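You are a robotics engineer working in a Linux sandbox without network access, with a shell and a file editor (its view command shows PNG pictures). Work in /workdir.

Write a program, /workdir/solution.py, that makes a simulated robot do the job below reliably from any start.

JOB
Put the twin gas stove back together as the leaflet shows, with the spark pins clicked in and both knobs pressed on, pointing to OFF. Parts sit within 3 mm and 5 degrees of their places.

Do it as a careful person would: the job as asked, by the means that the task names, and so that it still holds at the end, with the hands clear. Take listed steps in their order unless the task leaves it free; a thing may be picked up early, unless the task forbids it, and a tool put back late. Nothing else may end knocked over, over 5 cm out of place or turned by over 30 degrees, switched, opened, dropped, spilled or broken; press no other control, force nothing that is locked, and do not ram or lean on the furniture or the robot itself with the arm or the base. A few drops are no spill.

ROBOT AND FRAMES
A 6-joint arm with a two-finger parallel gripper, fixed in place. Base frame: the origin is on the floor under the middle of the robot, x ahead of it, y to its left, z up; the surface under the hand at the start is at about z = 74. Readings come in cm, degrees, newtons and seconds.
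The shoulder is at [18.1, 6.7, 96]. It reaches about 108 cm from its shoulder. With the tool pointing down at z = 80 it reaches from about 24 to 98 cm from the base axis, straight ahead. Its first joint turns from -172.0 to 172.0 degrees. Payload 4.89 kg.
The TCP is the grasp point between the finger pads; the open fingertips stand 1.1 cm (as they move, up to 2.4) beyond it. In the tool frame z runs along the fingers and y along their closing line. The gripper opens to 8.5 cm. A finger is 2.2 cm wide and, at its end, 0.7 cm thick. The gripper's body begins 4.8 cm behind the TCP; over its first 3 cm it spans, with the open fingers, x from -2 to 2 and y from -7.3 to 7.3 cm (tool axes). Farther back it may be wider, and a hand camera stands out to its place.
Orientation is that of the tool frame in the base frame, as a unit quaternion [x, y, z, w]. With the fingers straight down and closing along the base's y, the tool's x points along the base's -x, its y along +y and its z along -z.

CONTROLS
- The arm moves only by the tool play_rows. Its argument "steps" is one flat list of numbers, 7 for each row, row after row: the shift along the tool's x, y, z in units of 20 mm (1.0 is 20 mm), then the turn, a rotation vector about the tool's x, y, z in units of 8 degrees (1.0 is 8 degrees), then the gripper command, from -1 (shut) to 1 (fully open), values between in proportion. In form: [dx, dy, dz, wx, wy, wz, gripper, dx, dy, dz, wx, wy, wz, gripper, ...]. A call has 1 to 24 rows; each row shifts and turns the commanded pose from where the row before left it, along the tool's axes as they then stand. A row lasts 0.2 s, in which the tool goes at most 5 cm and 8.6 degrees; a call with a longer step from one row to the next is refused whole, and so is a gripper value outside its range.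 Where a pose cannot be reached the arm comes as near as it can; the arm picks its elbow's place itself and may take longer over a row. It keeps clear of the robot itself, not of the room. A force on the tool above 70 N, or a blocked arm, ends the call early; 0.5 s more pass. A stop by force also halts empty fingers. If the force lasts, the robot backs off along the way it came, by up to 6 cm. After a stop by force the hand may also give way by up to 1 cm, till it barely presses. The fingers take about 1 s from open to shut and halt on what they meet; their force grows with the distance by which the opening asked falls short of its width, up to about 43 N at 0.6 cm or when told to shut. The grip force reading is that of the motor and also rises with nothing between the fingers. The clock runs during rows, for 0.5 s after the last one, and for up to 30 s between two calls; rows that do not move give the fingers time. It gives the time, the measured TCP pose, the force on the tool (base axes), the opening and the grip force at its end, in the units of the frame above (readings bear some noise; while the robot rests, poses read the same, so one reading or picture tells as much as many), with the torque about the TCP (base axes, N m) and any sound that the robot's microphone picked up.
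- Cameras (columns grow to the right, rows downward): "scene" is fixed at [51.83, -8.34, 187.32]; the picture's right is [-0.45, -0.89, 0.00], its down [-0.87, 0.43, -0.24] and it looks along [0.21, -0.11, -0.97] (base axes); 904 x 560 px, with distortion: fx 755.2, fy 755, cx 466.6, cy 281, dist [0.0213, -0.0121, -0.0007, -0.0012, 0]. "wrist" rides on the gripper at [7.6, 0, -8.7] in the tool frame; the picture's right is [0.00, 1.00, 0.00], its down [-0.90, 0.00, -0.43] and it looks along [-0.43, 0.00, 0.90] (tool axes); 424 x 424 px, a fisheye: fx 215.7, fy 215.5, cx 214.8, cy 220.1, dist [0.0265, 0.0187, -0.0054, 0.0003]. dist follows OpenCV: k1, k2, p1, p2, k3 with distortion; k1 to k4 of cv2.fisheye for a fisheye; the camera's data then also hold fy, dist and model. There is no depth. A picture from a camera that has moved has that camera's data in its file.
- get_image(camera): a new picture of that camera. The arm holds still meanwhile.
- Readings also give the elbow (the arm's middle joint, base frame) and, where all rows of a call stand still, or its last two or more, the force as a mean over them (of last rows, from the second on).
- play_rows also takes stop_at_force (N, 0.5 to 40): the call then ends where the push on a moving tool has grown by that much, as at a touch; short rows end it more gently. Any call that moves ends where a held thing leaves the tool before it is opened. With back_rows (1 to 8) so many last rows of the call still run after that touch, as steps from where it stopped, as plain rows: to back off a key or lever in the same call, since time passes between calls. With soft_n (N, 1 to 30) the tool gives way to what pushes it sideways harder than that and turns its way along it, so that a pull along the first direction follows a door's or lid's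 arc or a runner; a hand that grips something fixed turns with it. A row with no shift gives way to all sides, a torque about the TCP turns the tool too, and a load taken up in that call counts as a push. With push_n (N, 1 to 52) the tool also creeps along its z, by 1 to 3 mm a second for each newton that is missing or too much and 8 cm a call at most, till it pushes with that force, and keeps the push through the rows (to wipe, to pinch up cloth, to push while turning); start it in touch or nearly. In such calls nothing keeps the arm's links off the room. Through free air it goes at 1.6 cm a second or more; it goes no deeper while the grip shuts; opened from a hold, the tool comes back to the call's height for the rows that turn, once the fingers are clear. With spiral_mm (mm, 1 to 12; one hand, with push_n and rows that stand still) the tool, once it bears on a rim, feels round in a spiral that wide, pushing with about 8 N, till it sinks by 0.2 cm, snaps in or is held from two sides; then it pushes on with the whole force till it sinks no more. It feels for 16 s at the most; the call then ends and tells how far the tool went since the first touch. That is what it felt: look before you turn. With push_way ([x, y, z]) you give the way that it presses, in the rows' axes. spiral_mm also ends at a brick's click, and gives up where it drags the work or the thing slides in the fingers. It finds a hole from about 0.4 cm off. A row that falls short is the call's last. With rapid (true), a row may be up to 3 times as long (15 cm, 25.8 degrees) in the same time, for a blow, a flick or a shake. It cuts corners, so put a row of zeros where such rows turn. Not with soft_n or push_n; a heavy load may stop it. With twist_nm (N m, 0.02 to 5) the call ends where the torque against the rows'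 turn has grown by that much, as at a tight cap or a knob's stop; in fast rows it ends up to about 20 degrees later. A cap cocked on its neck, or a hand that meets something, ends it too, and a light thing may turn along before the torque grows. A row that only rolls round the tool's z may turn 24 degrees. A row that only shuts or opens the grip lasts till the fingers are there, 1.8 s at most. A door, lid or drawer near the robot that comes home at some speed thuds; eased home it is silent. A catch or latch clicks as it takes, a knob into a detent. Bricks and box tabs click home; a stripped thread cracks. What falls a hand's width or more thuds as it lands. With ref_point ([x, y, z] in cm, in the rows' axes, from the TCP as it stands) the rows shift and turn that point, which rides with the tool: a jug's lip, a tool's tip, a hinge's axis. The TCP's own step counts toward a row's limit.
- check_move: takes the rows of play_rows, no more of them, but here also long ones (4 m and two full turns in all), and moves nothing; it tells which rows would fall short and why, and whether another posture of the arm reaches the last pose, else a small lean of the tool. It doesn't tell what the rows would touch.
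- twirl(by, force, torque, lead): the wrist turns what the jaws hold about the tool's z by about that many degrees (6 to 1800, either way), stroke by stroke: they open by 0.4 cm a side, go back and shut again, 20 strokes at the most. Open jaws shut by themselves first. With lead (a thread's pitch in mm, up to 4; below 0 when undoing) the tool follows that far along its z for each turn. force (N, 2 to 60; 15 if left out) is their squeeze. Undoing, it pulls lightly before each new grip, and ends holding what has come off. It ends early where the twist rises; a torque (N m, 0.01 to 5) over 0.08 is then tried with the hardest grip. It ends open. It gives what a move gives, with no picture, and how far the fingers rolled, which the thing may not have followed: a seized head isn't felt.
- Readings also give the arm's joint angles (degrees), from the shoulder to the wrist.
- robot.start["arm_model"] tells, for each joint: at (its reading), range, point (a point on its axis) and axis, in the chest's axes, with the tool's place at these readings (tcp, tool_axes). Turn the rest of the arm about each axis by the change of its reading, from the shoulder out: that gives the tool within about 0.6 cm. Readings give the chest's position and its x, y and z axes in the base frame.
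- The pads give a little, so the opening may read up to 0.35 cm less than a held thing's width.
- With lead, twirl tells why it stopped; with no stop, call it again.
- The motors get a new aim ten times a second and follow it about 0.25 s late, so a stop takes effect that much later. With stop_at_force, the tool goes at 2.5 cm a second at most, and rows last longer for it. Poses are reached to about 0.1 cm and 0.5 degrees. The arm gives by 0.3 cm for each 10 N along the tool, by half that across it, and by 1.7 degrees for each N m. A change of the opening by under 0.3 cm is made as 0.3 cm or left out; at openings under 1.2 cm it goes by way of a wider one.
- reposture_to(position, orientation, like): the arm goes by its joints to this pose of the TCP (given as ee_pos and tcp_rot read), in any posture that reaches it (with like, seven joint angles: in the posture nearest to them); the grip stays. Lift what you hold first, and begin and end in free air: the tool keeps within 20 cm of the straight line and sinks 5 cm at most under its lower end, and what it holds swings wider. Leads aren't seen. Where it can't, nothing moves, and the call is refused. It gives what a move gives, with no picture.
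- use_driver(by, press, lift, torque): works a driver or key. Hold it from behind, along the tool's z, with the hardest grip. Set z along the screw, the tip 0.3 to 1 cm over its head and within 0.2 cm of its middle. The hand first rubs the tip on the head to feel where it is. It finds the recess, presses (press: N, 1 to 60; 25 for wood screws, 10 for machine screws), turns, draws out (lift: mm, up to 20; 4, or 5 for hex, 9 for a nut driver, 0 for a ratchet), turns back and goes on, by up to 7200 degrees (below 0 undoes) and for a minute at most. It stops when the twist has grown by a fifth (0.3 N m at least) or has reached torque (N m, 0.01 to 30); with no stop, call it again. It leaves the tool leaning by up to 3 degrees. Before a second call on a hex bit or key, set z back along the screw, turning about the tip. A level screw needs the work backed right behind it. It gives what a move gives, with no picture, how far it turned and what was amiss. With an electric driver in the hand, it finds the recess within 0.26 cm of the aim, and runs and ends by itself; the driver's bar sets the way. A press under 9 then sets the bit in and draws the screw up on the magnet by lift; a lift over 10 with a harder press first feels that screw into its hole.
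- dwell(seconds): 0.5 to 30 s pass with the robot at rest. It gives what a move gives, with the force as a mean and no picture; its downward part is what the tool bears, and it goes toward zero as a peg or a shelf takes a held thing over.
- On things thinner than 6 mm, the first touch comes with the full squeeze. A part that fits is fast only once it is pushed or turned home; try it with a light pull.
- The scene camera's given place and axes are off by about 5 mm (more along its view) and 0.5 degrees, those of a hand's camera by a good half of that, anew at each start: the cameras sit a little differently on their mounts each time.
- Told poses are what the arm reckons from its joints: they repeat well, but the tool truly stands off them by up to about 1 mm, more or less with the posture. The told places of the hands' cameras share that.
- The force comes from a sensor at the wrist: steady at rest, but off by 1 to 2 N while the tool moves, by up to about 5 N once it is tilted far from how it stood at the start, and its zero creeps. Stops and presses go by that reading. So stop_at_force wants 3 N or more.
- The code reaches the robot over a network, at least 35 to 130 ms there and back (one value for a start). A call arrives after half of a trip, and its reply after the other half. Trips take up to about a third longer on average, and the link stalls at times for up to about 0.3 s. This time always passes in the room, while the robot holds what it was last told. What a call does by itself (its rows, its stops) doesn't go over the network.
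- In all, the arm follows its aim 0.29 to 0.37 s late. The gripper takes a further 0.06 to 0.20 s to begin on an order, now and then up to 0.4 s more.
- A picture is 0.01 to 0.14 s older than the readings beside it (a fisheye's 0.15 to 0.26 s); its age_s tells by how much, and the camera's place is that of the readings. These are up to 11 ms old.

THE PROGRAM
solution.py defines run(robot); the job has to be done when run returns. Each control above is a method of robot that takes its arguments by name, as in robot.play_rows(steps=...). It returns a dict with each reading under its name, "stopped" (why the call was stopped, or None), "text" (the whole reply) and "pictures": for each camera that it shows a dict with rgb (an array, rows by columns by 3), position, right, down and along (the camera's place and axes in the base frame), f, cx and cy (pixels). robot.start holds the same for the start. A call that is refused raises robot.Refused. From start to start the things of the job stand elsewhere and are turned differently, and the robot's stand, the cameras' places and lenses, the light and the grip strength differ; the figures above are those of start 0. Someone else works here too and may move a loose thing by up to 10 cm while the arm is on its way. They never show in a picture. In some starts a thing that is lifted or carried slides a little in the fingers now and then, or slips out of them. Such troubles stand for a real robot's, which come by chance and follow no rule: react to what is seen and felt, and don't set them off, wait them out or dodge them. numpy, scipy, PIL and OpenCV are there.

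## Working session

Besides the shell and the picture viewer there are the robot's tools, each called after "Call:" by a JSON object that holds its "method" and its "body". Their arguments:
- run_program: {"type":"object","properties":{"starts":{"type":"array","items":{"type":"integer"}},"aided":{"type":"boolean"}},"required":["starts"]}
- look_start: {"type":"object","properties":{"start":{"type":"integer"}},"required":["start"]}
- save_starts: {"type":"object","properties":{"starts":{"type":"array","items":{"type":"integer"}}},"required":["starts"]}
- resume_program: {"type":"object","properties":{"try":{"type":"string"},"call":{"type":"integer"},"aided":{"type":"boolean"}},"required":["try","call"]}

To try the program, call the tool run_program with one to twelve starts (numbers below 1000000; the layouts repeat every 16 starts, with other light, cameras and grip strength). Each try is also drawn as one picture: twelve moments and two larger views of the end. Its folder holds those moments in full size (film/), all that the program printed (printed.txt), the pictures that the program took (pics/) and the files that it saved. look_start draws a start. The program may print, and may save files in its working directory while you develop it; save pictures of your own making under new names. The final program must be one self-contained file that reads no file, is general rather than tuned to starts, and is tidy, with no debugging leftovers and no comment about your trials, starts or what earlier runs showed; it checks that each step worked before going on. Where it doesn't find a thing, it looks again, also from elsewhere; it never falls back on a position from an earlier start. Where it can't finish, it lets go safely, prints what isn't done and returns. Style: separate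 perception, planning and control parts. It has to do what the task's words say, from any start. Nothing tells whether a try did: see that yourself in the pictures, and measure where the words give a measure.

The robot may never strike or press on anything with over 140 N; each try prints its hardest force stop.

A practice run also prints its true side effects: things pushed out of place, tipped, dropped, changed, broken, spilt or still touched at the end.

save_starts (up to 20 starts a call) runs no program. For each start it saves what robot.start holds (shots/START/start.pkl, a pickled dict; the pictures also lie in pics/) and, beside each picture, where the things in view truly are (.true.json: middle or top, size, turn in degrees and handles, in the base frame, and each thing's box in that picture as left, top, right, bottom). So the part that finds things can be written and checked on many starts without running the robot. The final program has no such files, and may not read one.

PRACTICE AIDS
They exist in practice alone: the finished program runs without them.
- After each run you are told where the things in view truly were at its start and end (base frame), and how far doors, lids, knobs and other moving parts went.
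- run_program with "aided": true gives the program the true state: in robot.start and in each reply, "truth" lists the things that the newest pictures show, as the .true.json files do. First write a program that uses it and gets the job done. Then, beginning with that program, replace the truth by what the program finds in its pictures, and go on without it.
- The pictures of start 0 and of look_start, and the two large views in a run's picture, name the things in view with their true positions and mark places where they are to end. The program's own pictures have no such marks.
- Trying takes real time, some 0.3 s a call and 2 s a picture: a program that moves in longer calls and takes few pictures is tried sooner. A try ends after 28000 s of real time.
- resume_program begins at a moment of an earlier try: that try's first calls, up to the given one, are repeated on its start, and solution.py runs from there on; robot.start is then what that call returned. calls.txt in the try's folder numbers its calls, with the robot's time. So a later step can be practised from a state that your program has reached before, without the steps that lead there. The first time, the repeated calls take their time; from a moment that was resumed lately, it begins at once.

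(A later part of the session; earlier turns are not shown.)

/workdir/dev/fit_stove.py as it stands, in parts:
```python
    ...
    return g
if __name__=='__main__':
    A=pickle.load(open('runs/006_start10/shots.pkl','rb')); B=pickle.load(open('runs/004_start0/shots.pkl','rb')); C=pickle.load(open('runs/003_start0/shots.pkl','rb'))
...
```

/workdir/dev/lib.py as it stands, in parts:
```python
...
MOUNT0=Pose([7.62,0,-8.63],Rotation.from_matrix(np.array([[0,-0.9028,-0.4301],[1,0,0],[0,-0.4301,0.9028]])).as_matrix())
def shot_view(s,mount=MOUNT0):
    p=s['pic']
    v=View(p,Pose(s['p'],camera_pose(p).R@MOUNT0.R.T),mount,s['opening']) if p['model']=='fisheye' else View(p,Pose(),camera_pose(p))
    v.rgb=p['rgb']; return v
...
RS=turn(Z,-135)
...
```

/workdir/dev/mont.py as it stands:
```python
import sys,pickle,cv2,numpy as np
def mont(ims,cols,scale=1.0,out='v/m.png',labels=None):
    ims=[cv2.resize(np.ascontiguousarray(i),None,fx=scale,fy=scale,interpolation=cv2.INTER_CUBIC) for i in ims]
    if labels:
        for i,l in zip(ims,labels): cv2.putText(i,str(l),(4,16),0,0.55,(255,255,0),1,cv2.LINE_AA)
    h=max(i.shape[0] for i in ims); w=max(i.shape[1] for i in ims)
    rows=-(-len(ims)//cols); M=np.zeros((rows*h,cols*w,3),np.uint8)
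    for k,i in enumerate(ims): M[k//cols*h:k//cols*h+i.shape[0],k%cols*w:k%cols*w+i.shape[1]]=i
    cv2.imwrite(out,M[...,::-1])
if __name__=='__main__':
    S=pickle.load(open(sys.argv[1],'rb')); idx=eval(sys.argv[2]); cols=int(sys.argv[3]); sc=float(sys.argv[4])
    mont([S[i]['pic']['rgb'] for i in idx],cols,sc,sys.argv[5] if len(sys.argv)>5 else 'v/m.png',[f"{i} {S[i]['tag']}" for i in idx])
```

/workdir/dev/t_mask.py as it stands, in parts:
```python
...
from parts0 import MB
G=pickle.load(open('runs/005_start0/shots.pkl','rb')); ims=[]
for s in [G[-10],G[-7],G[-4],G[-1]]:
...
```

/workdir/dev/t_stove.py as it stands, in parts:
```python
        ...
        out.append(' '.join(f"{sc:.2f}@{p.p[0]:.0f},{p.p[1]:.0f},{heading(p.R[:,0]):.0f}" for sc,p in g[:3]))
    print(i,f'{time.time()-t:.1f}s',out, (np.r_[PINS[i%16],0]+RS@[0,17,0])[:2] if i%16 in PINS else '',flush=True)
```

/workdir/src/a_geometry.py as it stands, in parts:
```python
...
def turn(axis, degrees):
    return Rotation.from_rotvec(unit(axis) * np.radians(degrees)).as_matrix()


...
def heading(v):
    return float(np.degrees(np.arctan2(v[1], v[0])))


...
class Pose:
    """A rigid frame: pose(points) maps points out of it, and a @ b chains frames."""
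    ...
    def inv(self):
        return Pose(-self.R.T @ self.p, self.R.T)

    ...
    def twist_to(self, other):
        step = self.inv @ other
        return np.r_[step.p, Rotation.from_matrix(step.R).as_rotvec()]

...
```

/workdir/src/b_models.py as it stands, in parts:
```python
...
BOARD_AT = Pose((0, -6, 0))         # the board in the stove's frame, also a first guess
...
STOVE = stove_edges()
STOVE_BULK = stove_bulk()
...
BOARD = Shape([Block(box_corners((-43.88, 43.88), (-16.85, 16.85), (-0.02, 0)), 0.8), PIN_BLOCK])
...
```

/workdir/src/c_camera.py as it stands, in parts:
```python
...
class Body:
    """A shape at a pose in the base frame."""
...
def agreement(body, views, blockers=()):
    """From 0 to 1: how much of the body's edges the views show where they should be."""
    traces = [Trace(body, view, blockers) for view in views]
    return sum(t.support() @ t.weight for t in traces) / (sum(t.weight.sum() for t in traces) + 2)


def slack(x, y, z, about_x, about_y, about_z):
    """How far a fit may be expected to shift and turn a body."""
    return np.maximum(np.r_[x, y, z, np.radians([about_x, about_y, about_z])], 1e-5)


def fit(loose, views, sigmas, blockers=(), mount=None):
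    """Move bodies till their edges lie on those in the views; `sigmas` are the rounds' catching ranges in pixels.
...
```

```bash
cd /workdir; cat > dev/t_cal.py <<'EOF'
from lib import *
def load_run(d):
    S=pickle.load(open(d+'/shots.pkl','rb')); mount=Pose(MOUNT0.p,MOUNT0.R); V=[shot_view(s,mount) for s in S]; T={}
    for s in S:
        for t in (s['truth'] or []): T[(t['name'],round(t['centre'][0]/2.),round(t['centre'][1]/2.))]=t
    T2=[]
    for t in T.values():
        if not any(u['name']==t['name'] and np.linalg.norm(np.subtract(u['centre'],t['centre']))<1 for u in T2): T2.append(t)
    return V,mount,T2
def true_stove(T):
    c=np.array([t for t in T if t['name']=='twin stove'][0]['centre'])[:2]+.354; o=np.array([71.77,-19.46])
    return Pose([*(o+np.round((c-o)/3.5355)*3.5355),75.1],RS)
def calibrate(V,mount,guess):
    stove,board=Body(STOVE,guess),Body(BOARD,guess@BOARD_AT)
    fit([(b,b.pose,slack(2,2,1,0,0,4)) for b in (stove,board)],V[:1],(8,6,4,3,2),[Body(STOVE_BULK,stove.pose)][:0]+[stove])
    fit([(b,b.pose,slack(1,1,1,0,0,2)) for b in (stove,board)],V,(5,3,2,1.2,.8,.7),[stove],mount)
    return stove,board
if __name__=='__main__':
  for d in sorted(glob.glob('runs/01[12]_*')):
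    V,mount,T=load_run(d); S=true_stove(T); t=time.time()
    stove,board=calibrate(V,mount,Pose(S.p+[1.2,-1,0],turn(Z,-132)))
    e=S.inv@stove.pose; b=S.inv@board.pose
    print(d[-2:],f'{time.time()-t:.1f}s','stove',e.p,round(heading(e.R[:,0]),2),'board',b.p,round(heading(b.R[:,0]),2),'mount',mount.p,np.degrees(MOUNT0.twist_to(mount)[3:]),'agree %.2f %.2f'%(agreement(stove,V),agreement(board,V,[stove])),flush=True)
    pickle.dump((mount.p,mount.R,stove.pose.p,stove.pose.R,board.pose.p,board.pose.R),open(d+'/cal.pkl','wb'))
EOF
python dev/t_cal.py
```

```text
16 2.5s stove [-0.04 -0.01 -0.  ] -0.01 board [-0.03 -6.08 -0.04] -0.03 mount [ 7.41 -0.44 -8.35] [ 0.16  0.14 -0.16] agree 0.63 0.70
17 2.6s stove [-0.12  0.06  0.05] 0.09 board [-0.1  -5.99  0.  ] 0.08 mount [ 7.74 -0.02 -8.69] [ 0.19 -0.24 -0.19] agree 0.69 0.77
19 2.5s stove [-0.06  0.01  0.04] 0.01 board [-0.05 -6.06 -0.01] -0.0 mount [ 7.37 -0.13 -8.77] [-0.1   0.02  0.29] agree 0.67 0.74
20 2.6s stove [ 0.02 -0.    0.03] -0.02 board [ 0.03 -6.05 -0.01] -0.04 mount [ 7.58 -0.15 -8.87] [ 0.2   0.24 -0.08] agree 0.68 0.76
21 2.5s stove [-0.   -0.02 -0.08] -0.01 board [ 0.03 -6.12 -0.1 ] -0.02 mount [ 7.83  0.27 -9.07] [ 0.05 -0.3  -0.09] agree 0.63 0.76
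22 2.6s stove [-0.01  0.03  0.05] 0.01 board [-0.01 -6.   -0.02] 0.01 mount [ 7.66 -0.1  -8.59] [-0.07  0.34  0.18] agree 0.69 0.73
23 2.5s stove [-0.15 -0.01  0.02] 0.09 board [-0.13 -6.09 -0.02] 0.08 mount [ 7.77 -0.04 -8.86] [-0.22 -0.14 -0.02] agree 0.67 0.80
25 2.5s stove [-0.03 -0.01  0.01] 0.04 board [-0.01 -6.09 -0.  ] 0.03 mount [ 7.56  0.01 -8.59] [-0.24  0.03 -0.02] agree 0.60 0.73
26 2.6s stove [0.01 0.09 0.04] -0.02 board [ 0.02 -5.95 -0.02] -0.04 mount [ 7.73  0.04 -8.76] [0.32 0.18 0.27] agree 0.65 0.76
27 2.5s stove [0.05 0.01 0.04] -0.03 board [ 0.07 -6.06 -0.  ] -0.08 mount [ 7.52  0.19 -8.48] [-0.21 -0.03  0.29] agree 0.65 0.76
28 2.6s stove [0.   0.02 0.03] -0.02 board [ 0.01 -6.04 -0.01] -0.03 mount [ 7.56 -0.08 -8.98] [-0.18  0.08  0.23] agree 0.65 0.79
29 2.5s stove [0.09 0.08 0.09] -0.08 board [ 0.1  -5.98  0.06] -0.14 mount [ 7.77 -0.06 -8.72] [-0.1  -0.03  0.07] agree 0.64 0.73
30 2.6s stove [-0.04 -0.02 -0.  ] 0.01 board [-0.02 -6.09 -0.02] -0.02 mount [ 7.74  0.29 -9.09] [ 0.1  -0.    0.05] agree 0.67 0.78
31 2.6s stove [ 0.01 -0.01  0.03] -0.02 board [ 0.03 -6.06  0.  ] -0.03 mount [ 7.52 -0.   -8.26] [ 0.18  0.01 -0.24] agree 0.66 0.76
```

```bash
cd /workdir && ls . src dev runs && wc -l src/*.py && cat src/a_geometry.py src/b_models.py
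```

```text
.:
dev
pics
runs
shots
solution.py
src
start0
v

dev:
ba.py
base.py
base2.py
cam.py
e1.py
e2.py
e3.py
e4.py
e5.py
fit_parts.py
fit_stove.py
lib.py
mont.py
p1.py
p2.py
p3.py
parts0.py
s1.py
stove_fit.pkl
t_cal.py
t_mask.py
t_stove.py

runs:
002_start5
003_start0
004_start0
005_start0
006_start10
007_start0
008_start8
009_start8
010_start8
011_start16
011_start17
012_start19
012_start20
012_start21
012_start22
012_start23
012_start25
012_start26
012_start27
012_start28
012_start29
012_start30
012_start31

src:
a_geometry.py
b_models.py
c_camera.py
d_search.py
f_plan.py
g_control.py
  233 src/a_geometry.py
  171 src/b_models.py
  201 src/c_camera.py
   82 src/d_search.py
  120 src/f_plan.py
   70 src/g_control.py
  877 total
import collections
import functools
import itertools

import cv2
import numpy as np
from scipy.spatial import ConvexHull
from scipy.spatial.transform import Rotation

# ======================================================================================
# Geometry (cm and degrees throughout)
# ======================================================================================

X, Y, Z = np.eye(3)


def unit(v):
    v = np.asarray(v, float)
    return v / (np.linalg.norm(v, axis=-1, keepdims=True) + 1e-12)


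def turn(axis, degrees):
    return Rotation.from_rotvec(unit(axis) * np.radians(degrees)).as_matrix()


def turn_between(a, b):
    """The shortest rotation that takes direction a to direction b."""
    return turn(np.cross(a, b), angle_between(a, b))


def angle_between(a, b):
    return float(np.degrees(np.arccos(np.clip(unit(a) @ unit(b), -1, 1))))


def angle_of(R):
    return float(np.degrees(np.arccos(np.clip((np.trace(R) - 1) / 2, -1, 1))))


def heading(v):
    return float(np.degrees(np.arctan2(v[1], v[0])))


def wrap(degrees, period=360.0):
    return (degrees + period / 2) % period - period / 2


class Pose:
    """A rigid frame: pose(points) maps points out of it, and a @ b chains frames."""

    def __init__(self, p=(0, 0, 0), R=np.eye(3)):
        self.p, self.R = np.array(p, float), np.array(R, float)

    def __call__(self, points):
        return np.asarray(points, float) @ self.R.T + self.p

    def __matmul__(self, other):
        return Pose(self(other.p), self.R @ other.R)

    @property
    def inv(self):
        return Pose(-self.R.T @ self.p, self.R.T)

    @property
    def axis(self):
        return self.R[:, 2]

    @property
    def tilt(self):
        return angle_between(self.axis, Z)

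    def shifted(self, shift):
        return Pose(self.p + shift, self.R)

    def nudged(self, twist):
        """This frame after a small shift and turn (radians) along its own axes."""
        return self @ Pose(twist[:3], Rotation.from_rotvec(twist[3:]).as_matrix())

    def twist_to(self, other):
        step = self.inv @ other
        return np.r_[step.p, Rotation.from_matrix(step.R).as_rotvec()]

    def towards(self, other, share):
        return self.nudged(self.twist_to(other) * share)


# --------------------------------------------------------------------------------------
# Solids. Each lists samples of its edges as rows of
# (point, tangent, normal of one face, normal of the other face, length)
# and tells which sight lines it blocks and how far points are from it.
# --------------------------------------------------------------------------------------

def edge_rows(points, tangents, normals1, normals2, length):
    columns = np.broadcast_arrays(points, tangents, normals1, normals2)
    return np.hstack(list(columns) + [np.full((len(points), 1), length)])


class Lathe:
    """A body of revolution; its (radius, height) outline runs counter-clockwise."""

    def __init__(self, outline, at=(0, 0), pitch=0.25):
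        self.at = np.array([at[0], at[1], 0.0])
        self.a = np.array(outline, float)
        self.b = np.roll(self.a, -1, axis=0)
        self.normal = unit((self.b - self.a)[:, ::-1] * [1, -1])
        rows = []
        for i, (a, b) in enumerate(zip(self.a, self.b)):
            if a[0] > 0:
                rows.append(self._circle(a, self.normal[i - 1], self.normal[i], pitch))
            if min(a[0], b[0]) > 0 and abs(self.normal[i, 0]) > 0.3:
                rows += self._flanks(a, b, self.normal[i], pitch)
        self.edges = np.vstack(rows)

    @staticmethod
    def _spun(rz, angles):
        return np.c_[rz[0] * np.cos(angles), rz[0] * np.sin(angles), np.full(len(angles), rz[1])]

    def _circle(self, rz, normal1, normal2, pitch):
        count = 4 * max(3, round(np.pi / 2 * round(rz[0], 1) / pitch))
        t = np.arange(count) * 2 * np.pi / count
        return edge_rows(self._spun(rz, t) + self.at, self._spun((1, 0), t + np.pi / 2),
                         self._spun(normal1, t), self._spun(normal2, t), 2 * np.pi * rz[0] / count)

    def _flanks(self, a, b, normal, pitch, facets=48):
        t, half = np.arange(facets) * 2 * np.pi / facets, np.pi / facets
        length = np.linalg.norm(b - a)
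        count = int(round(length, 1) / pitch)
        return [edge_rows(self._spun(a + (b - a) * (k + 0.5) / count, t) + self.at, self._spun(unit(b - a), t),
                          self._spun(normal, t - half), self._spun(normal, t + half), length / count)
                for k in range(count)]

    def blocks(self, points, eye):
        o, d = (points - self.at)[:, None], (eye - points)[:, None]
        nr, nz = self.normal.T
        flat = np.abs(nr) < 1e-6
        k0, k1 = (self.normal * self.a).sum(1) - nz * o[..., 2], -nz * d[..., 2]
        qa = nr ** 2 * (d[..., :2] ** 2).sum(-1) - k1 ** 2
        qb = nr ** 2 * (d[..., :2] * o[..., :2]).sum(-1) - k0 * k1
        qc = nr ** 2 * (o[..., :2] ** 2).sum(-1) - k0 ** 2
        span, hit = self.b - self.a, False
        with np.errstate(all="ignore"):
            root = np.where(flat, 0, np.sqrt(qb ** 2 - qa * qc))
            for t in ((-qb + root) / qa, (-qb - root) / qa):
                q = o + t[..., None] * d
                off = np.stack([np.hypot(q[..., 0], q[..., 1]), q[..., 2]], -1) - self.a
                along = (off * span).sum(-1) / (span ** 2).sum(-1)
                hit = hit | ((t > 0) & (t < 1) & (along >= 0) & (along <= 1)
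                             & (np.abs((off * self.normal).sum(-1)) < 1e-3))
        return hit.any(1)

    def distance(self, points):
        """How far the points lie outside the body; negative inside."""
        q = points - self.at
        off = np.stack([np.hypot(q[:, 0], q[:, 1]), q[:, 2]], -1)[:, None] - self.a
        span = self.b - self.a
        share = (off * span).sum(-1) / (span ** 2).sum(-1)
        gaps = np.linalg.norm(off - share.clip(0, 1)[..., None] * span, axis=-1)
        level = off[..., 1] / np.where(span[:, 1] == 0, 1e-9, span[:, 1])
        crossings = ((level >= 0) & (level < 1) & (off[..., 0] < level * span[:, 0])).sum(1)
        return gaps[:, (self.a[:, 0] > 0) | (self.b[:, 0] > 0)].min(1) * np.where(crossings % 2, -1, 1)


class Block:
    """A convex body given by its corners."""

    def __init__(self, corners, pitch=0.25):
        self.corners = np.array(corners, float)
        planes = ConvexHull(self.corners).equations
        self.planes = planes[np.unique(planes.round(4) + 0.0, axis=0, return_index=True)[1]]
        on_face = np.abs(self.corners @ self.planes[:, :3].T + self.planes[:, 3]) < 1e-3
        rows = []
        for i, j in itertools.combinations(range(len(self.corners)), 2):
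            faces = self.planes[on_face[i] & on_face[j], :3]
            span = self.corners[j] - self.corners[i]
            count = int(round(np.linalg.norm(span), 1) / pitch)
            if len(faces) == 2 and count:
                points = self.corners[i] + np.outer((np.arange(count) + 0.5) / count, span)
                rows.append(edge_rows(points, unit(span), faces[0], faces[1], np.linalg.norm(span) / count))
        self.edges = np.vstack(rows)

    def blocks(self, points, eye):
        height = points @ self.planes[:, :3].T + self.planes[:, 3]
        rate = (eye - points) @ self.planes[:, :3].T + 1e-12
        t = -height / rate
        return np.where(rate < 0, t, 0).max(1).clip(0) < np.where(rate > 0, t, 1).min(1).clip(None, 1)

    def distance(self, points):
        return (points @ self.planes[:, :3].T + self.planes[:, 3]).max(1)


def box_corners(xs, ys, zs):
    return np.array(list(itertools.product(xs, ys, zs)), float)


def prism_corners(half_width, outline):
    """Corners of a (y, z) outline drawn out along x."""
    return np.array([(x, y, z) for x in (-half_width, half_width) for y, z in outline])


def rod(radius, bottom, top, at=(0, 0), pitch=0.25):
    return Lathe([(0, bottom), (radius, bottom), (radius, top), (0, top)], at, pitch)


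def tube(inner, outer, bottom, top, at=(0, 0), pitch=0.25):
    return Lathe([(inner, bottom), (outer, bottom), (outer, top), (inner, top)], at, pitch)


class Shape:
    """Solids in one frame. The `hidden` ones take up room but give no edges."""

    def __init__(self, solids, material=None, hidden=()):
        self.solids, self.material = list(solids) + list(hidden), material
        self.edges = np.vstack([solid.edges for solid in solids])
        self.crease = (self.edges[:, 6:9] * self.edges[:, 9:12]).sum(1) < np.cos(np.radians(35))
        self.points = np.vstack([solid.edges[:, :3] for solid in self.solids])
        self.centre = (self.points.min(0) + self.points.max(0)) / 2
        self.radius = np.linalg.norm(self.points - self.centre, axis=1).max()

    def blocks(self, points, eye):
        return np.any([solid.blocks(points, eye) for solid in self.solids], axis=0)

    def distance(self, points):
        return np.min([solid.distance(points) for solid in self.solids], axis=0)

    def seen_from(self, eye):
        """Indices of the edge samples in sight, and which of them lie on the body's outline."""
        sight = eye - self.edges[:, :3]
        front1 = (sight * self.edges[:, 6:9]).sum(1) > 0
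        front2 = (sight * self.edges[:, 9:12]).sum(1) > 0
        rim = front1 != front2
        index = np.flatnonzero(rim | (front1 & self.crease & (self.material != "black")))
        e = self.edges[index]
        index = index[~self.blocks(e[:, :3] + 0.03 * unit(e[:, 6:9] + e[:, 9:12]), eye)]
        return index, rim[index]


# ======================================================================================
# Models of the stove, its parts and the gripper
# The stove's frame has x to its right, y to its back and z up from the board under it.
# A part's frame has its origin in the middle of its foot.
# ======================================================================================

TABLE_LEVEL = 74.0                  # a first guess; the pictures refine it
BOARD_THICKNESS = 1.1
BOARD_AT = Pose((0, -6, 0))         # the board in the stove's frame, also a first guess
PLATE = 5.8                         # height of the stove's top plate
SIDES = {"left": -1, "right": 1}


def burner_at(side):
    return 10.5 * side, 2.0


def socket_at(side):
    return 10.5 * side, 5.71


def spindle_at(side):
    return 3.78 * side, -8.11


def studs_at(side):
    return burner_at(side) + 4.8 * np.array([(-1, -1), (-1, 1), (1, -1), (1, 1)])


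def stove_edges():
    solids = [Block(box_corners((-19.96, 19.96), (-10.46, 10.46), (1.38, 5.47)), 0.5)]
    for side, bore in ((-1, 1.17), (1, 0.96)):
        solids += [rod(4.55, PLATE, 6.06, burner_at(side), 0.35), tube(bore, 1.5, 6.06, 7.24, burner_at(side)),
                   rod(0.79, PLATE, 6.05, spindle_at(side)), rod(0.26, 6.05, 6.92, spindle_at(side))]
        solids += [rod(0.31, PLATE, 5.86, at) for at in studs_at(side)]
    return Shape(solids)


def stove_bulk():
    solids = [Block(box_corners((-20, 20), (-10.5, 10.5), (0, PLATE)), 1), Block(box_corners((20, 21.2), (4, 9), (2, 5)))]
    for side in SIDES.values():
        solids += [rod(4.55, PLATE, 6.2, burner_at(side)), rod(1.5, 6.2, 7.24, burner_at(side)),
                   rod(0.68, 6.2, 7.2, socket_at(side)), rod(0.3, PLATE, 7.2, spindle_at(side))]
        solids += [rod(0.3, PLATE, 6.55, at) for at in studs_at(side)]
    return Shape(solids)


STOVE = stove_edges()
STOVE_BULK = stove_bulk()
PIN_BLOCK = Block(box_corners((-4.2, 4.2), (-12.4, -9.6), (0, 1.35)))
PIN_HOLES = [(-2.2, -11.0, 0), (2.2, -11.0, 0)]
BOARD = Shape([Block(box_corners((-43.88, 43.88), (-16.85, 16.85), (-0.02, 0)), 0.8), PIN_BLOCK])
BOARD_BULK = Shape([Block(box_corners((-44, 44), (-17, 17), (-BOARD_THICKNESS, 0)), 1), PIN_BLOCK])
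TABLE_BULK = Shape([Block(box_corners((-200, 200), (-200, 200), (-100, -BOARD_THICKNESS)), 100)])
LEAFLET_ROOM = Shape([Block(prism_corners(42, [(13, -1), (60, -1), (60, 26), (19, 26)]) + [17, 0, 0], 10)])


class Pinch:
    """A way to hold a part: the pads close along `across` on both sides of `centre`."""

    def __init__(self, centre, across, width, reach):
        self.centre, self.across, self.width = np.array(centre, float), unit(across), width
        self.reach = reach          # how far the fingertips should go past the centre

    def round_about(self, angles):
        return [Pinch(turn(Z, a) @ self.centre, turn(Z, a) @ self.across, self.width, self.reach) for a in angles]


class Kind:
    """A kind of part. It looks the same after a turn by `period` degrees; 0 is for round ones."""

    def __init__(self, name, shape, pinches, period=0, push=0):
        self.name, self.shape, self.pinches, self.period = name, shape, pinches, period
        self.push = push            # newtons that click it home, or 0 where it only lies in its seat
        self.width = np.hypot(*shape.points[:, :2].T).max()


def spark_pin():
    shape = Shape([rod(0.4, 0, 3.15)], "ceramic", hidden=[rod(0.08, 3.15, 3.8)])
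    return Kind("spark pin", shape, Pinch((0, 0, 2.55), X, 0.8, 0.7).round_about(range(0, 180, 15)), push=28)


def drip_dish():
    outline = [(4.62, 0), (5.85, 0), (6.05, 1.1), (6.3, 1.1), (6.3, 1.28), (5.8, 1.28), (5.72, 0.23), (4.62, 0.23)]
    pinches = Pinch((5.97, 0, 1.0), X, 0.62, 0.52).round_about(range(0, 360, 15))
    return Kind("drip dish", Shape([Lathe(outline, pitch=0.4)], "steel"), pinches)


def burner_cup(size, radius, spigot):
    outline = [(0, 0), (spigot, 0), (spigot, 0.8), (1.5, 0.8), (radius, 1.62), (radius, 2.86),
               (radius - 0.4, 2.86), (radius - 0.49, 2.03), (0, 2.03)]
    shape = Shape([Lathe(outline), rod(0.64, 2.03, 2.05)], "steel")
    return Kind(size + " burner cup", shape, Pinch((0, 0, 2.25), X, 2 * radius, 0.8).round_about(range(0, 180, 15)))


def flame_ring(size, radius, bore):
    outline = [(bore, 0), (radius - 0.7, 0), (radius - 0.6, 0.5), (radius, 0.5), (radius, 1.7), (bore, 1.7)]
    pinches = Pinch((0, 0, 1.1), X, 2 * radius, 0.65).round_about(range(0, 180, 15))
    return Kind(size + " flame ring", Shape([Lathe(outline)], "brass"), pinches)


def burner_top(size, radius, spigot):
    outline = [(0, 0), (spigot - 0.15, 0), (spigot, 0.6), (radius, 0.6), (radius, 1.33), (0.6 * radius, 1.5), (0, 1.57)]
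    pinches = Pinch((0, 0, 0.97), X, 2 * radius, 0.6).round_about(range(0, 180, 15))
    return Kind(size + " burner top", Shape([Lathe(outline)], "black"), pinches)


def stove_knob():
    shape = Shape([rod(1.78, 0, 0.45), Block(box_corners((-0.59, 0.59), (-1.61, 1.61), (0.45, 2.15)))], "black")
    return Kind("stove knob", shape, [Pinch((0, 0, 1.4), X, 1.25, 0.8)], period=360, push=48)


def pan_support():
    solids = [tube(7.27, 7.76, 0, 0.58, pitch=0.4)]
    for R in (turn(Z, a) for a in range(45, 360, 90)):
        solids += [Block(box_corners((3.49, 7.92), (-0.2, 0.2), (4.96, 6.12)) @ R.T, 0.35),
                   Block(box_corners((7.41, 7.92), (-0.2, 0.2), (0.58, 4.96)) @ R.T, 0.35)]
    pinches = [Pinch((r, 0, 5.55), Y, 0.52, 0.95).round_about(range(45, 360, 90)) for r in (5.6, 6.8)]
    return Kind("pan support", Shape(solids, "black"), sum(pinches, []), period=90)


PIN, DISH, KNOB, SUPPORT = spark_pin(), drip_dish(), stove_knob(), pan_support()
CUPS = {-1: burner_cup("large", 2.9, 0.98), 1: burner_cup("small", 2.2, 0.75)}
RINGS = {-1: flame_ring("large", 2.9, 1.79), 1: flame_ring("small", 2.2, 1.08)}
TOPS = {-1: burner_top("large", 2.67, 1.65), 1: burner_top("small", 1.98, 0.98)}
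POINTER = np.array([(0, y, 2.2) for y in np.linspace(0.45, 1.2, 6)])    # the white line on a knob


class Step:
    """One line of the leaflet: a part of this kind goes to `seat`, a pose in the stove's frame."""

    def __init__(self, kind, side_name, at, height):
        self.kind, self.side, self.seat = kind, SIDES[side_name], Pose((*at, height))
        self.name = f"{kind.name} on the {side_name}"


def leaflet_steps():
    rows = [(PIN, socket_at, 6.3), (DISH, burner_at, PLATE), (CUPS, burner_at, 6.42), (RINGS, burner_at, 8.72),
            (TOPS, burner_at, 9.84), (KNOB, spindle_at, 6.1), (SUPPORT, burner_at, PLATE)]
    return [Step(kinds[side] if isinstance(kinds, dict) else kinds, name, at(side), height)
            for kinds, at, height in rows for name, side in SIDES.items()]


FULL_OPENING = 8.5


def linkage(opening):
    """How far a finger's link points sideways and forwards."""
    sideways = 3.76 - (FULL_OPENING - opening) / 2
    return sideways, np.sqrt(5.715 ** 2 - sideways ** 2)


def fingertip(opening):
    """How far the fingertips stand beyond the TCP."""
    return 1.1 + 0.945 * (linkage(opening)[1] - linkage(FULL_OPENING)[1])


def gripper_pieces(opening):
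    """Corners of the gripper's convex pieces in the tool's frame."""
    tip, y = fingertip(opening), opening / 2
    swing = np.arctan2(*linkage(opening)) - np.arctan2(*linkage(FULL_OPENING)) + 0.12
    knee_y, knee_z = 3.06 + 3.2 * np.cos(swing), -8.35 - 3.2 * np.sin(swing)
    finger = [prism_corners(1.1, [(y, tip), (y + 0.68, tip), (y + 0.68, tip - 3.8), (y, tip - 3.8)]),
              prism_corners(0.8, [(y + 0.6, tip - 0.3), (y + 1.25, tip - 1), (y + 1.4, tip - 3.8), (y + 0.6, tip - 3.8)]),
              prism_corners(1.95, [(y + 0.2, tip - 4.2), (y + 1.3, tip - 4.1), (2.2, -8), (0.6, -7.7)]),
              prism_corners(1.4, [(y + 0.3, tip - 3.6), (y + 1.5, tip - 3.6), (y + 3.3, tip - 5),
                                  (knee_y + 0.9, knee_z), (knee_y, knee_z - 0.8), (2, -9), (y + 0.3, tip - 5)])]
    palm = np.vstack([prism_corners(3.6, [(-2.2, -6.4), (2.2, -6.4)]), prism_corners(3.8, [(-3.8, -8.6), (3.8, -8.6)])])
    return [palm] + [piece * (1, side, 1) for piece in finger for side in (-1, 1)]
```

```bash
cd /workdir && cat src/c_camera.py src/d_search.py
```

```text
# ======================================================================================
# Perception: pictures, and fitting shapes to their edges
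# ======================================================================================

EDGE_SLOPE = 0.04       # change of log brightness per pixel at which an edge counts half


def camera_pose(picture):
    axes = np.array([picture["right"], picture["down"], picture["along"]]).T
    return Pose(picture["position"], Rotation.from_matrix(axes).as_matrix())


class View:
    """One picture. Its camera sits at `hand @ mount`; a fixed camera has the base as its hand."""

    def __init__(self, picture, hand, mount, opening=None):
        self.hand, self.mount, self.opening = hand, mount, opening
        self.focal = np.array([picture["f"], picture.get("fy", picture["f"])])
        self.centre = np.array([picture["cx"], picture["cy"]])
        self.dist = np.r_[picture.get("dist", []), np.zeros(5)]
        self.fisheye = picture.get("model") == "fisheye"
        rgb = cv2.GaussianBlur(picture["rgb"].astype(np.float32), (0, 0), 0.6)
        red, green, blue = np.moveaxis(np.log(rgb + 20), 2, 0)
        chroma = cv2.GaussianBlur(np.dstack([red - green, green - blue]), (0, 0), 0.6)
        self.tones = np.dstack([(red + 2 * green + blue) / 4, chroma])
        self.clear = self._clear_pixels()

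    @property
    def camera(self):
        return self.hand @ self.mount

    def project(self, q):
        """Pixels of points given in the camera's frame."""
        k = self.dist
        if self.fisheye:
            r = np.hypot(q[..., 0], q[..., 1]) + 1e-9
            t = np.arctan2(r, q[..., 2])
            t2 = np.minimum(t * t, 2.0)
            xy = q[..., :2] * (t * (1 + t2 * (k[0] + t2 * (k[1] + t2 * (k[2] + t2 * k[3])))) / r)[..., None]
        else:
            a, b = np.moveaxis(q[..., :2] / np.maximum(q[..., 2:], 1e-3), -1, 0)
            r2 = np.minimum(a * a + b * b, 2.0)
            s = 1 + r2 * (k[0] + r2 * (k[1] + r2 * k[4]))
            xy = np.stack([a * s + 2 * k[2] * a * b + k[3] * (r2 + 2 * a * a),
                           b * s + k[2] * (r2 + 2 * b * b) + 2 * k[3] * a * b], -1)
        return xy * self.focal + self.centre

    def pixels(self, points):
        return self.project(self.camera.inv(points))

    def shows(self, pixels):
        return sample(self.clear, pixels) == 255

    def _clear_pixels(self):
        """Mask of the pixels that show the room rather than the lens's rim or the gripper."""
        height, width = self.tones.shape[:2]
        clear = np.zeros((height, width), np.uint8)
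        clear[2:-2, 2:-2] = 255
        if self.fisheye:
            rows, columns = np.mgrid[:height, :width]
            clear[np.hypot(columns - self.centre[0], rows - self.centre[1]) > 1.09 * self.focal[0]] = 0
        if self.opening is not None:
            for corners in gripper_pieces(self.opening):
                hull = cv2.convexHull(self.project(self.mount.inv(corners)).round().astype(np.int32))
                cv2.fillConvexPoly(clear, hull, 0)
        return cv2.erode(clear, np.ones((7, 7), np.uint8))


def sample(image, pixels):
    """The image at a list or a grid of pixels."""
    if not len(pixels):
        return np.zeros(pixels.shape[:-1] + image.shape[2:], image.dtype)
    if pixels.ndim == 2:
        return sample(image, pixels[:, None])[:, 0]
    return cv2.remap(image, pixels.astype(np.float32), None, cv2.INTER_LINEAR)


class Body:
    """A shape at a pose in the base frame."""

    def __init__(self, shape, pose):
        self.shape, self.pose = shape, pose

    @property
    def centre(self):
        return self.pose(self.shape.centre)

    def hides(self, points, eye):
        """Which of the points the body hides from the eye."""
        points, eye = self.pose.inv(points), self.pose.inv(eye)
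        near = np.linalg.norm(np.cross(unit(points - eye), self.shape.centre - eye), axis=1) < self.shape.radius
        if near.any():
            near[near] = self.shape.blocks(points[near], eye)
        return near


class Trace:
    """The edges of a body as one view should show them, and the picture's edges near them."""

    def __init__(self, body, view, blockers=(), reach=2):
        self.view, self.camera = view, view.camera
        index, rim = body.shape.seen_from(body.pose.inv(self.camera.p))
        edges, to_camera = body.shape.edges[index], self.camera.inv @ body.pose
        q = to_camera(edges[:, :3])
        pixel = view.project(q)
        keep = view.shows(pixel) & (q[:, 2] > 1)
        for other in blockers:
            if other is not body:
                keep[keep] = ~other.hides(body.pose(edges[keep, :3]), self.camera.p)
        self.in_sight = keep.sum() / max(len(keep), 1)
        edges, self.rim, self.q, self.pixel = edges[keep], rim[keep], q[keep], pixel[keep]
        jacobian = np.stack([view.project(self.q + 1e-4 * e) - self.pixel for e in np.eye(3)], -1) / 1e-4
        along = np.einsum("nij,nj->ni", jacobian, edges[:, 3:6] @ to_camera.R.T)
        outward = np.einsum("nij,nj->ni", jacobian, (edges[:, 6:9] + edges[:, 9:12]) @ to_camera.R.T)
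        self.normal = unit(along[:, ::-1] * [1, -1])
        self.normal *= np.where((self.normal * outward).sum(1) < 0, -1, 1)[:, None]
        self.pull = np.einsum("ni,nij->nj", self.normal, jacobian)
        self.weight = np.minimum(np.linalg.norm(along, axis=1) * edges[:, 12] / 3, 1.5)
        self._find_edges(reach, dark_inside=body.shape.material == "black")

    def _find_edges(self, reach, dark_inside):
        """Note the offsets and strengths of the edges within `reach` pixels across each sample."""
        steps = np.arange(-reach - 1, reach + 1.1, 0.5)
        across = self.pixel[:, None] + steps[:, None] * self.normal[:, None]
        side = self.normal[:, None, ::-1] * [1, -1]
        profile = sum(sample(self.view.tones, across + k * side) for k in (-1, 0, 1)) / 3
        slope = profile[:, 2:] - profile[:, :-2]
        size = np.linalg.norm(slope, axis=2)
        before, here, after = size[:, :-2], size[:, 1:-1], size[:, 2:]
        peak = (here > before) & (here >= after) & self.view.shows(across[:, 2:-2])
        self.offsets = steps[2:-2] + 0.25 * (before - after) / np.minimum(before - 2 * here + after, -1e-9) * peak
        self.strengths = peak * here ** 2 / (here ** 2 + EDGE_SLOPE ** 2)
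        self.strengths *= np.sqrt(here / (size.max(1, keepdims=True) + 1e-9))
        if dark_inside:
            self.strengths *= np.where(slope[:, 1:-1, 0] < 0, 0.2, 1)

    def match(self, moved, sigma):
        """Where the samples should go, and how much each counts, once they have moved by `moved`."""
        odds = self.strengths * np.exp(-0.5 * ((self.offsets - moved[:, None]) / sigma) ** 2)
        total = odds.sum(1)
        return (odds * self.offsets).sum(1) / (total + 1e-9), self.weight * total / (total + 0.25)

    def support(self):
        """Per sample, from 0 to 1: how well an edge of the picture lies on it."""
        return (self.strengths * np.exp(-0.5 * (self.offsets / 0.9) ** 2)).max(1)

    def tones_beside(self, offset):
        """The picture's tones this many pixels outside the body's outline."""
        return sample(self.view.tones, (self.pixel + offset * self.normal)[self.rim])

    def by_twist(self, frame):
        """Pixels that each sample moves across its edge per twist of the body along with this frame."""
        to_camera = self.camera.inv @ frame
        pull = self.pull @ to_camera.R
        return np.hstack([pull, np.cross(to_camera.inv(self.q), pull)])


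def agreement(body, views, blockers=()):
    """From 0 to 1: how much of the body's edges the views show where they should be."""
    traces = [Trace(body, view, blockers) for view in views]
    return sum(t.support() @ t.weight for t in traces) / (sum(t.weight.sum() for t in traces) + 2)


def slack(x, y, z, about_x, about_y, about_z):
    """How far a fit may be expected to shift and turn a body."""
    return np.maximum(np.r_[x, y, z, np.radians([about_x, about_y, about_z])], 1e-5)


def fit(loose, views, sigmas, blockers=(), mount=None):
    """Move bodies till their edges lie on those in the views; `sigmas` are the rounds' catching ranges in pixels.

    `loose` lists (body, frame, slack in that frame). A given camera mount is corrected along with them.
    """
    stiffness = np.concatenate([room for _, _, room in loose] + [slack(0.5, 0.5, 0.7, 0.7, 0.7, 0.7)]) ** -2
    gone = np.zeros(len(stiffness))
    for sigma in sigmas:
        rows = []
        for (k, (body, frame, _)), view in itertools.product(enumerate(loose), views):
            trace = Trace(body, view, blockers, int(2.5 * sigma + 1))
            jacobian = np.zeros((len(trace.pixel), len(gone)))
            jacobian[:, 6 * k:6 * k + 6] = trace.by_twist(frame.nudged(gone[6 * k:6 * k + 6]))
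            if view.mount is mount:
                jacobian[:, -6:] = -trace.by_twist(trace.camera)
            rows.append((trace, jacobian))
        step = np.zeros(len(gone))
        for _ in range(4):
            normal, target = np.diag(stiffness), -stiffness * gone
            for trace, jacobian in rows:
                offsets, weights = trace.match(jacobian @ step, sigma)
                weighted = jacobian.T * weights / max(sigma, 1)
                normal, target = normal + weighted @ jacobian, target + weighted @ offsets
            step = np.linalg.solve(normal, target)
        for k, (body, frame, _) in enumerate(loose):
            now = frame.nudged(gone[6 * k:6 * k + 6])
            body.pose = now.nudged(step[6 * k:6 * k + 6]) @ now.inv @ body.pose
        if mount is not None:
            better = mount.nudged(step[-6:])
            mount.p, mount.R = better.p, better.R
        gone += step


# ======================================================================================
# Perception: searching for things
# ======================================================================================


class EdgeStack:
    """The edges that views agree on, as doubled-angle directions on level planes over an area of a frame."""

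    def __init__(self, views, frame, low, high, cell, blur=0.0):
        self.low, self.cell = np.array(low, float), np.array(cell, float)
        xs, ys, zs = (np.arange(a, b + c / 2, c) for a, b, c in zip(low, high, cell))
        self.votes = np.zeros((len(xs), len(ys), len(zs)), np.complex64)
        counts = np.full(self.votes.shape, 0.3, np.float32)
        for view in views:
            to_camera = view.camera.inv @ frame
            eye = to_camera.inv.p
            reach = 1.3 * (eye[2] - zs[0])
            window = np.ix_(np.abs(xs - eye[0]) < reach, np.abs(ys - eye[1]) < reach)
            if min(window[0].size, window[1].size) < 8:
                continue
            plane = np.stack(np.broadcast_arrays(xs[window[0]], ys[window[1]], 0), -1)
            for k, z in enumerate(zs):
                votes, weights = self._plane_votes(view, to_camera(plane + z * Z).astype(np.float32), plane + z * Z - eye, blur)
                self.votes[window + (k,)] += votes * weights
                counts[window + (k,)] += weights
        self.votes /= counts

    def _plane_votes(self, view, q, sight, blur):
        pixels = view.project(q)
        tones = sample(view.tones, pixels)
        slope = cv2.Sobel(tones, -1, 0, 1, scale=1 / 8) + 1j * cv2.Sobel(tones, -1, 1, 0, scale=1 / 8)
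        votes = (slope ** 2).sum(2) / ((np.abs(slope) ** 2).sum(2) + (1.2 * EDGE_SLOPE) ** 2)
        if blur:
            votes = cv2.GaussianBlur(votes.real, (0, 0), blur / self.cell[0]) \
                + 1j * cv2.GaussianBlur(votes.imag, (0, 0), blur / self.cell[0])
        return votes, view.shows(pixels) * unit(sight)[..., 2] ** 4

    def score(self, bodies, positions, most=120):
        """How well the bodies' edges, as seen from above, agree with the stack when shifted to each position."""
        rows = []
        for body in bodies:
            edges = body.shape.edges[body.shape.seen_from(body.pose.inv(body.centre + 60 * Z))[0]]
            tangents = edges[:, 3:6] @ body.pose.R.T
            rows.append(np.c_[body.pose(edges[:, :3]), tangents[:, :2] * np.sqrt(edges[:, 12:])])
        rows = np.vstack(rows)
        rows = rows[np.linspace(0, len(rows) - 1, min(most, len(rows))).astype(int)]
        wanted = (-(rows[:, 3] - 1j * rows[:, 4]) ** 2).astype(np.complex64)
        cells = ((positions - self.low) / self.cell).round().astype(int)
        offsets = (rows[:, :3] / self.cell).round().astype(int)
        inside = ((cells + offsets.min(0) >= 0) & (cells + offsets.max(0) < self.votes.shape)).all(1)
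        strides = np.array(self.votes.strides) // self.votes.itemsize
        starts, flat = cells[inside] @ strides, self.votes.ravel()
        scores = np.zeros(len(positions))
        scores[inside] = sum((flat[starts + offset] * want).real for offset, want in zip(offsets @ strides, wanted))
        return scores / np.abs(wanted).sum()


def grid(xs, ys, step, z=0.0):
    return np.array(list(itertools.product(np.arange(*xs, step), np.arange(*ys, step), [z])))


def peaks(scored, apart, count):
    """The best of (score, pose) pairs that lie apart from one another."""
    chosen = []
    for score, pose in sorted(scored, key=lambda pair: -pair[0]):
        if len(chosen) < count and all(apart(pose, other) for _, other in chosen):
            chosen.append((score, pose))
    return chosen


def guess_stove(views):
    """Likely poses of the stove with their scores, the best first."""
    level = Pose((0, 0, TABLE_LEVEL + BOARD_THICKNESS))
    stack = EdgeStack(views, level, (-40, -130, 0), (160, 130, PLATE), (0.3, 0.3, PLATE), blur=0.5)
    places, scored = grid((20, 105), (-75, 75), 1.0), []
    for yaw in range(0, 360, 3):
        turned = Pose(R=turn(Z, yaw))
        scores = stack.score([Body(STOVE, turned)], places, 110) + stack.score([Body(BOARD, turned @ BOARD_AT)], places, 70)
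        scored += [(scores[i], level @ turned.shifted(places[i])) for i in np.argsort(scores)[-3:]]
    return peaks(scored, lambda a, b: np.linalg.norm(a.p - b.p) > 4 or angle_of(a.R.T @ b.R) > 15, 4)
```

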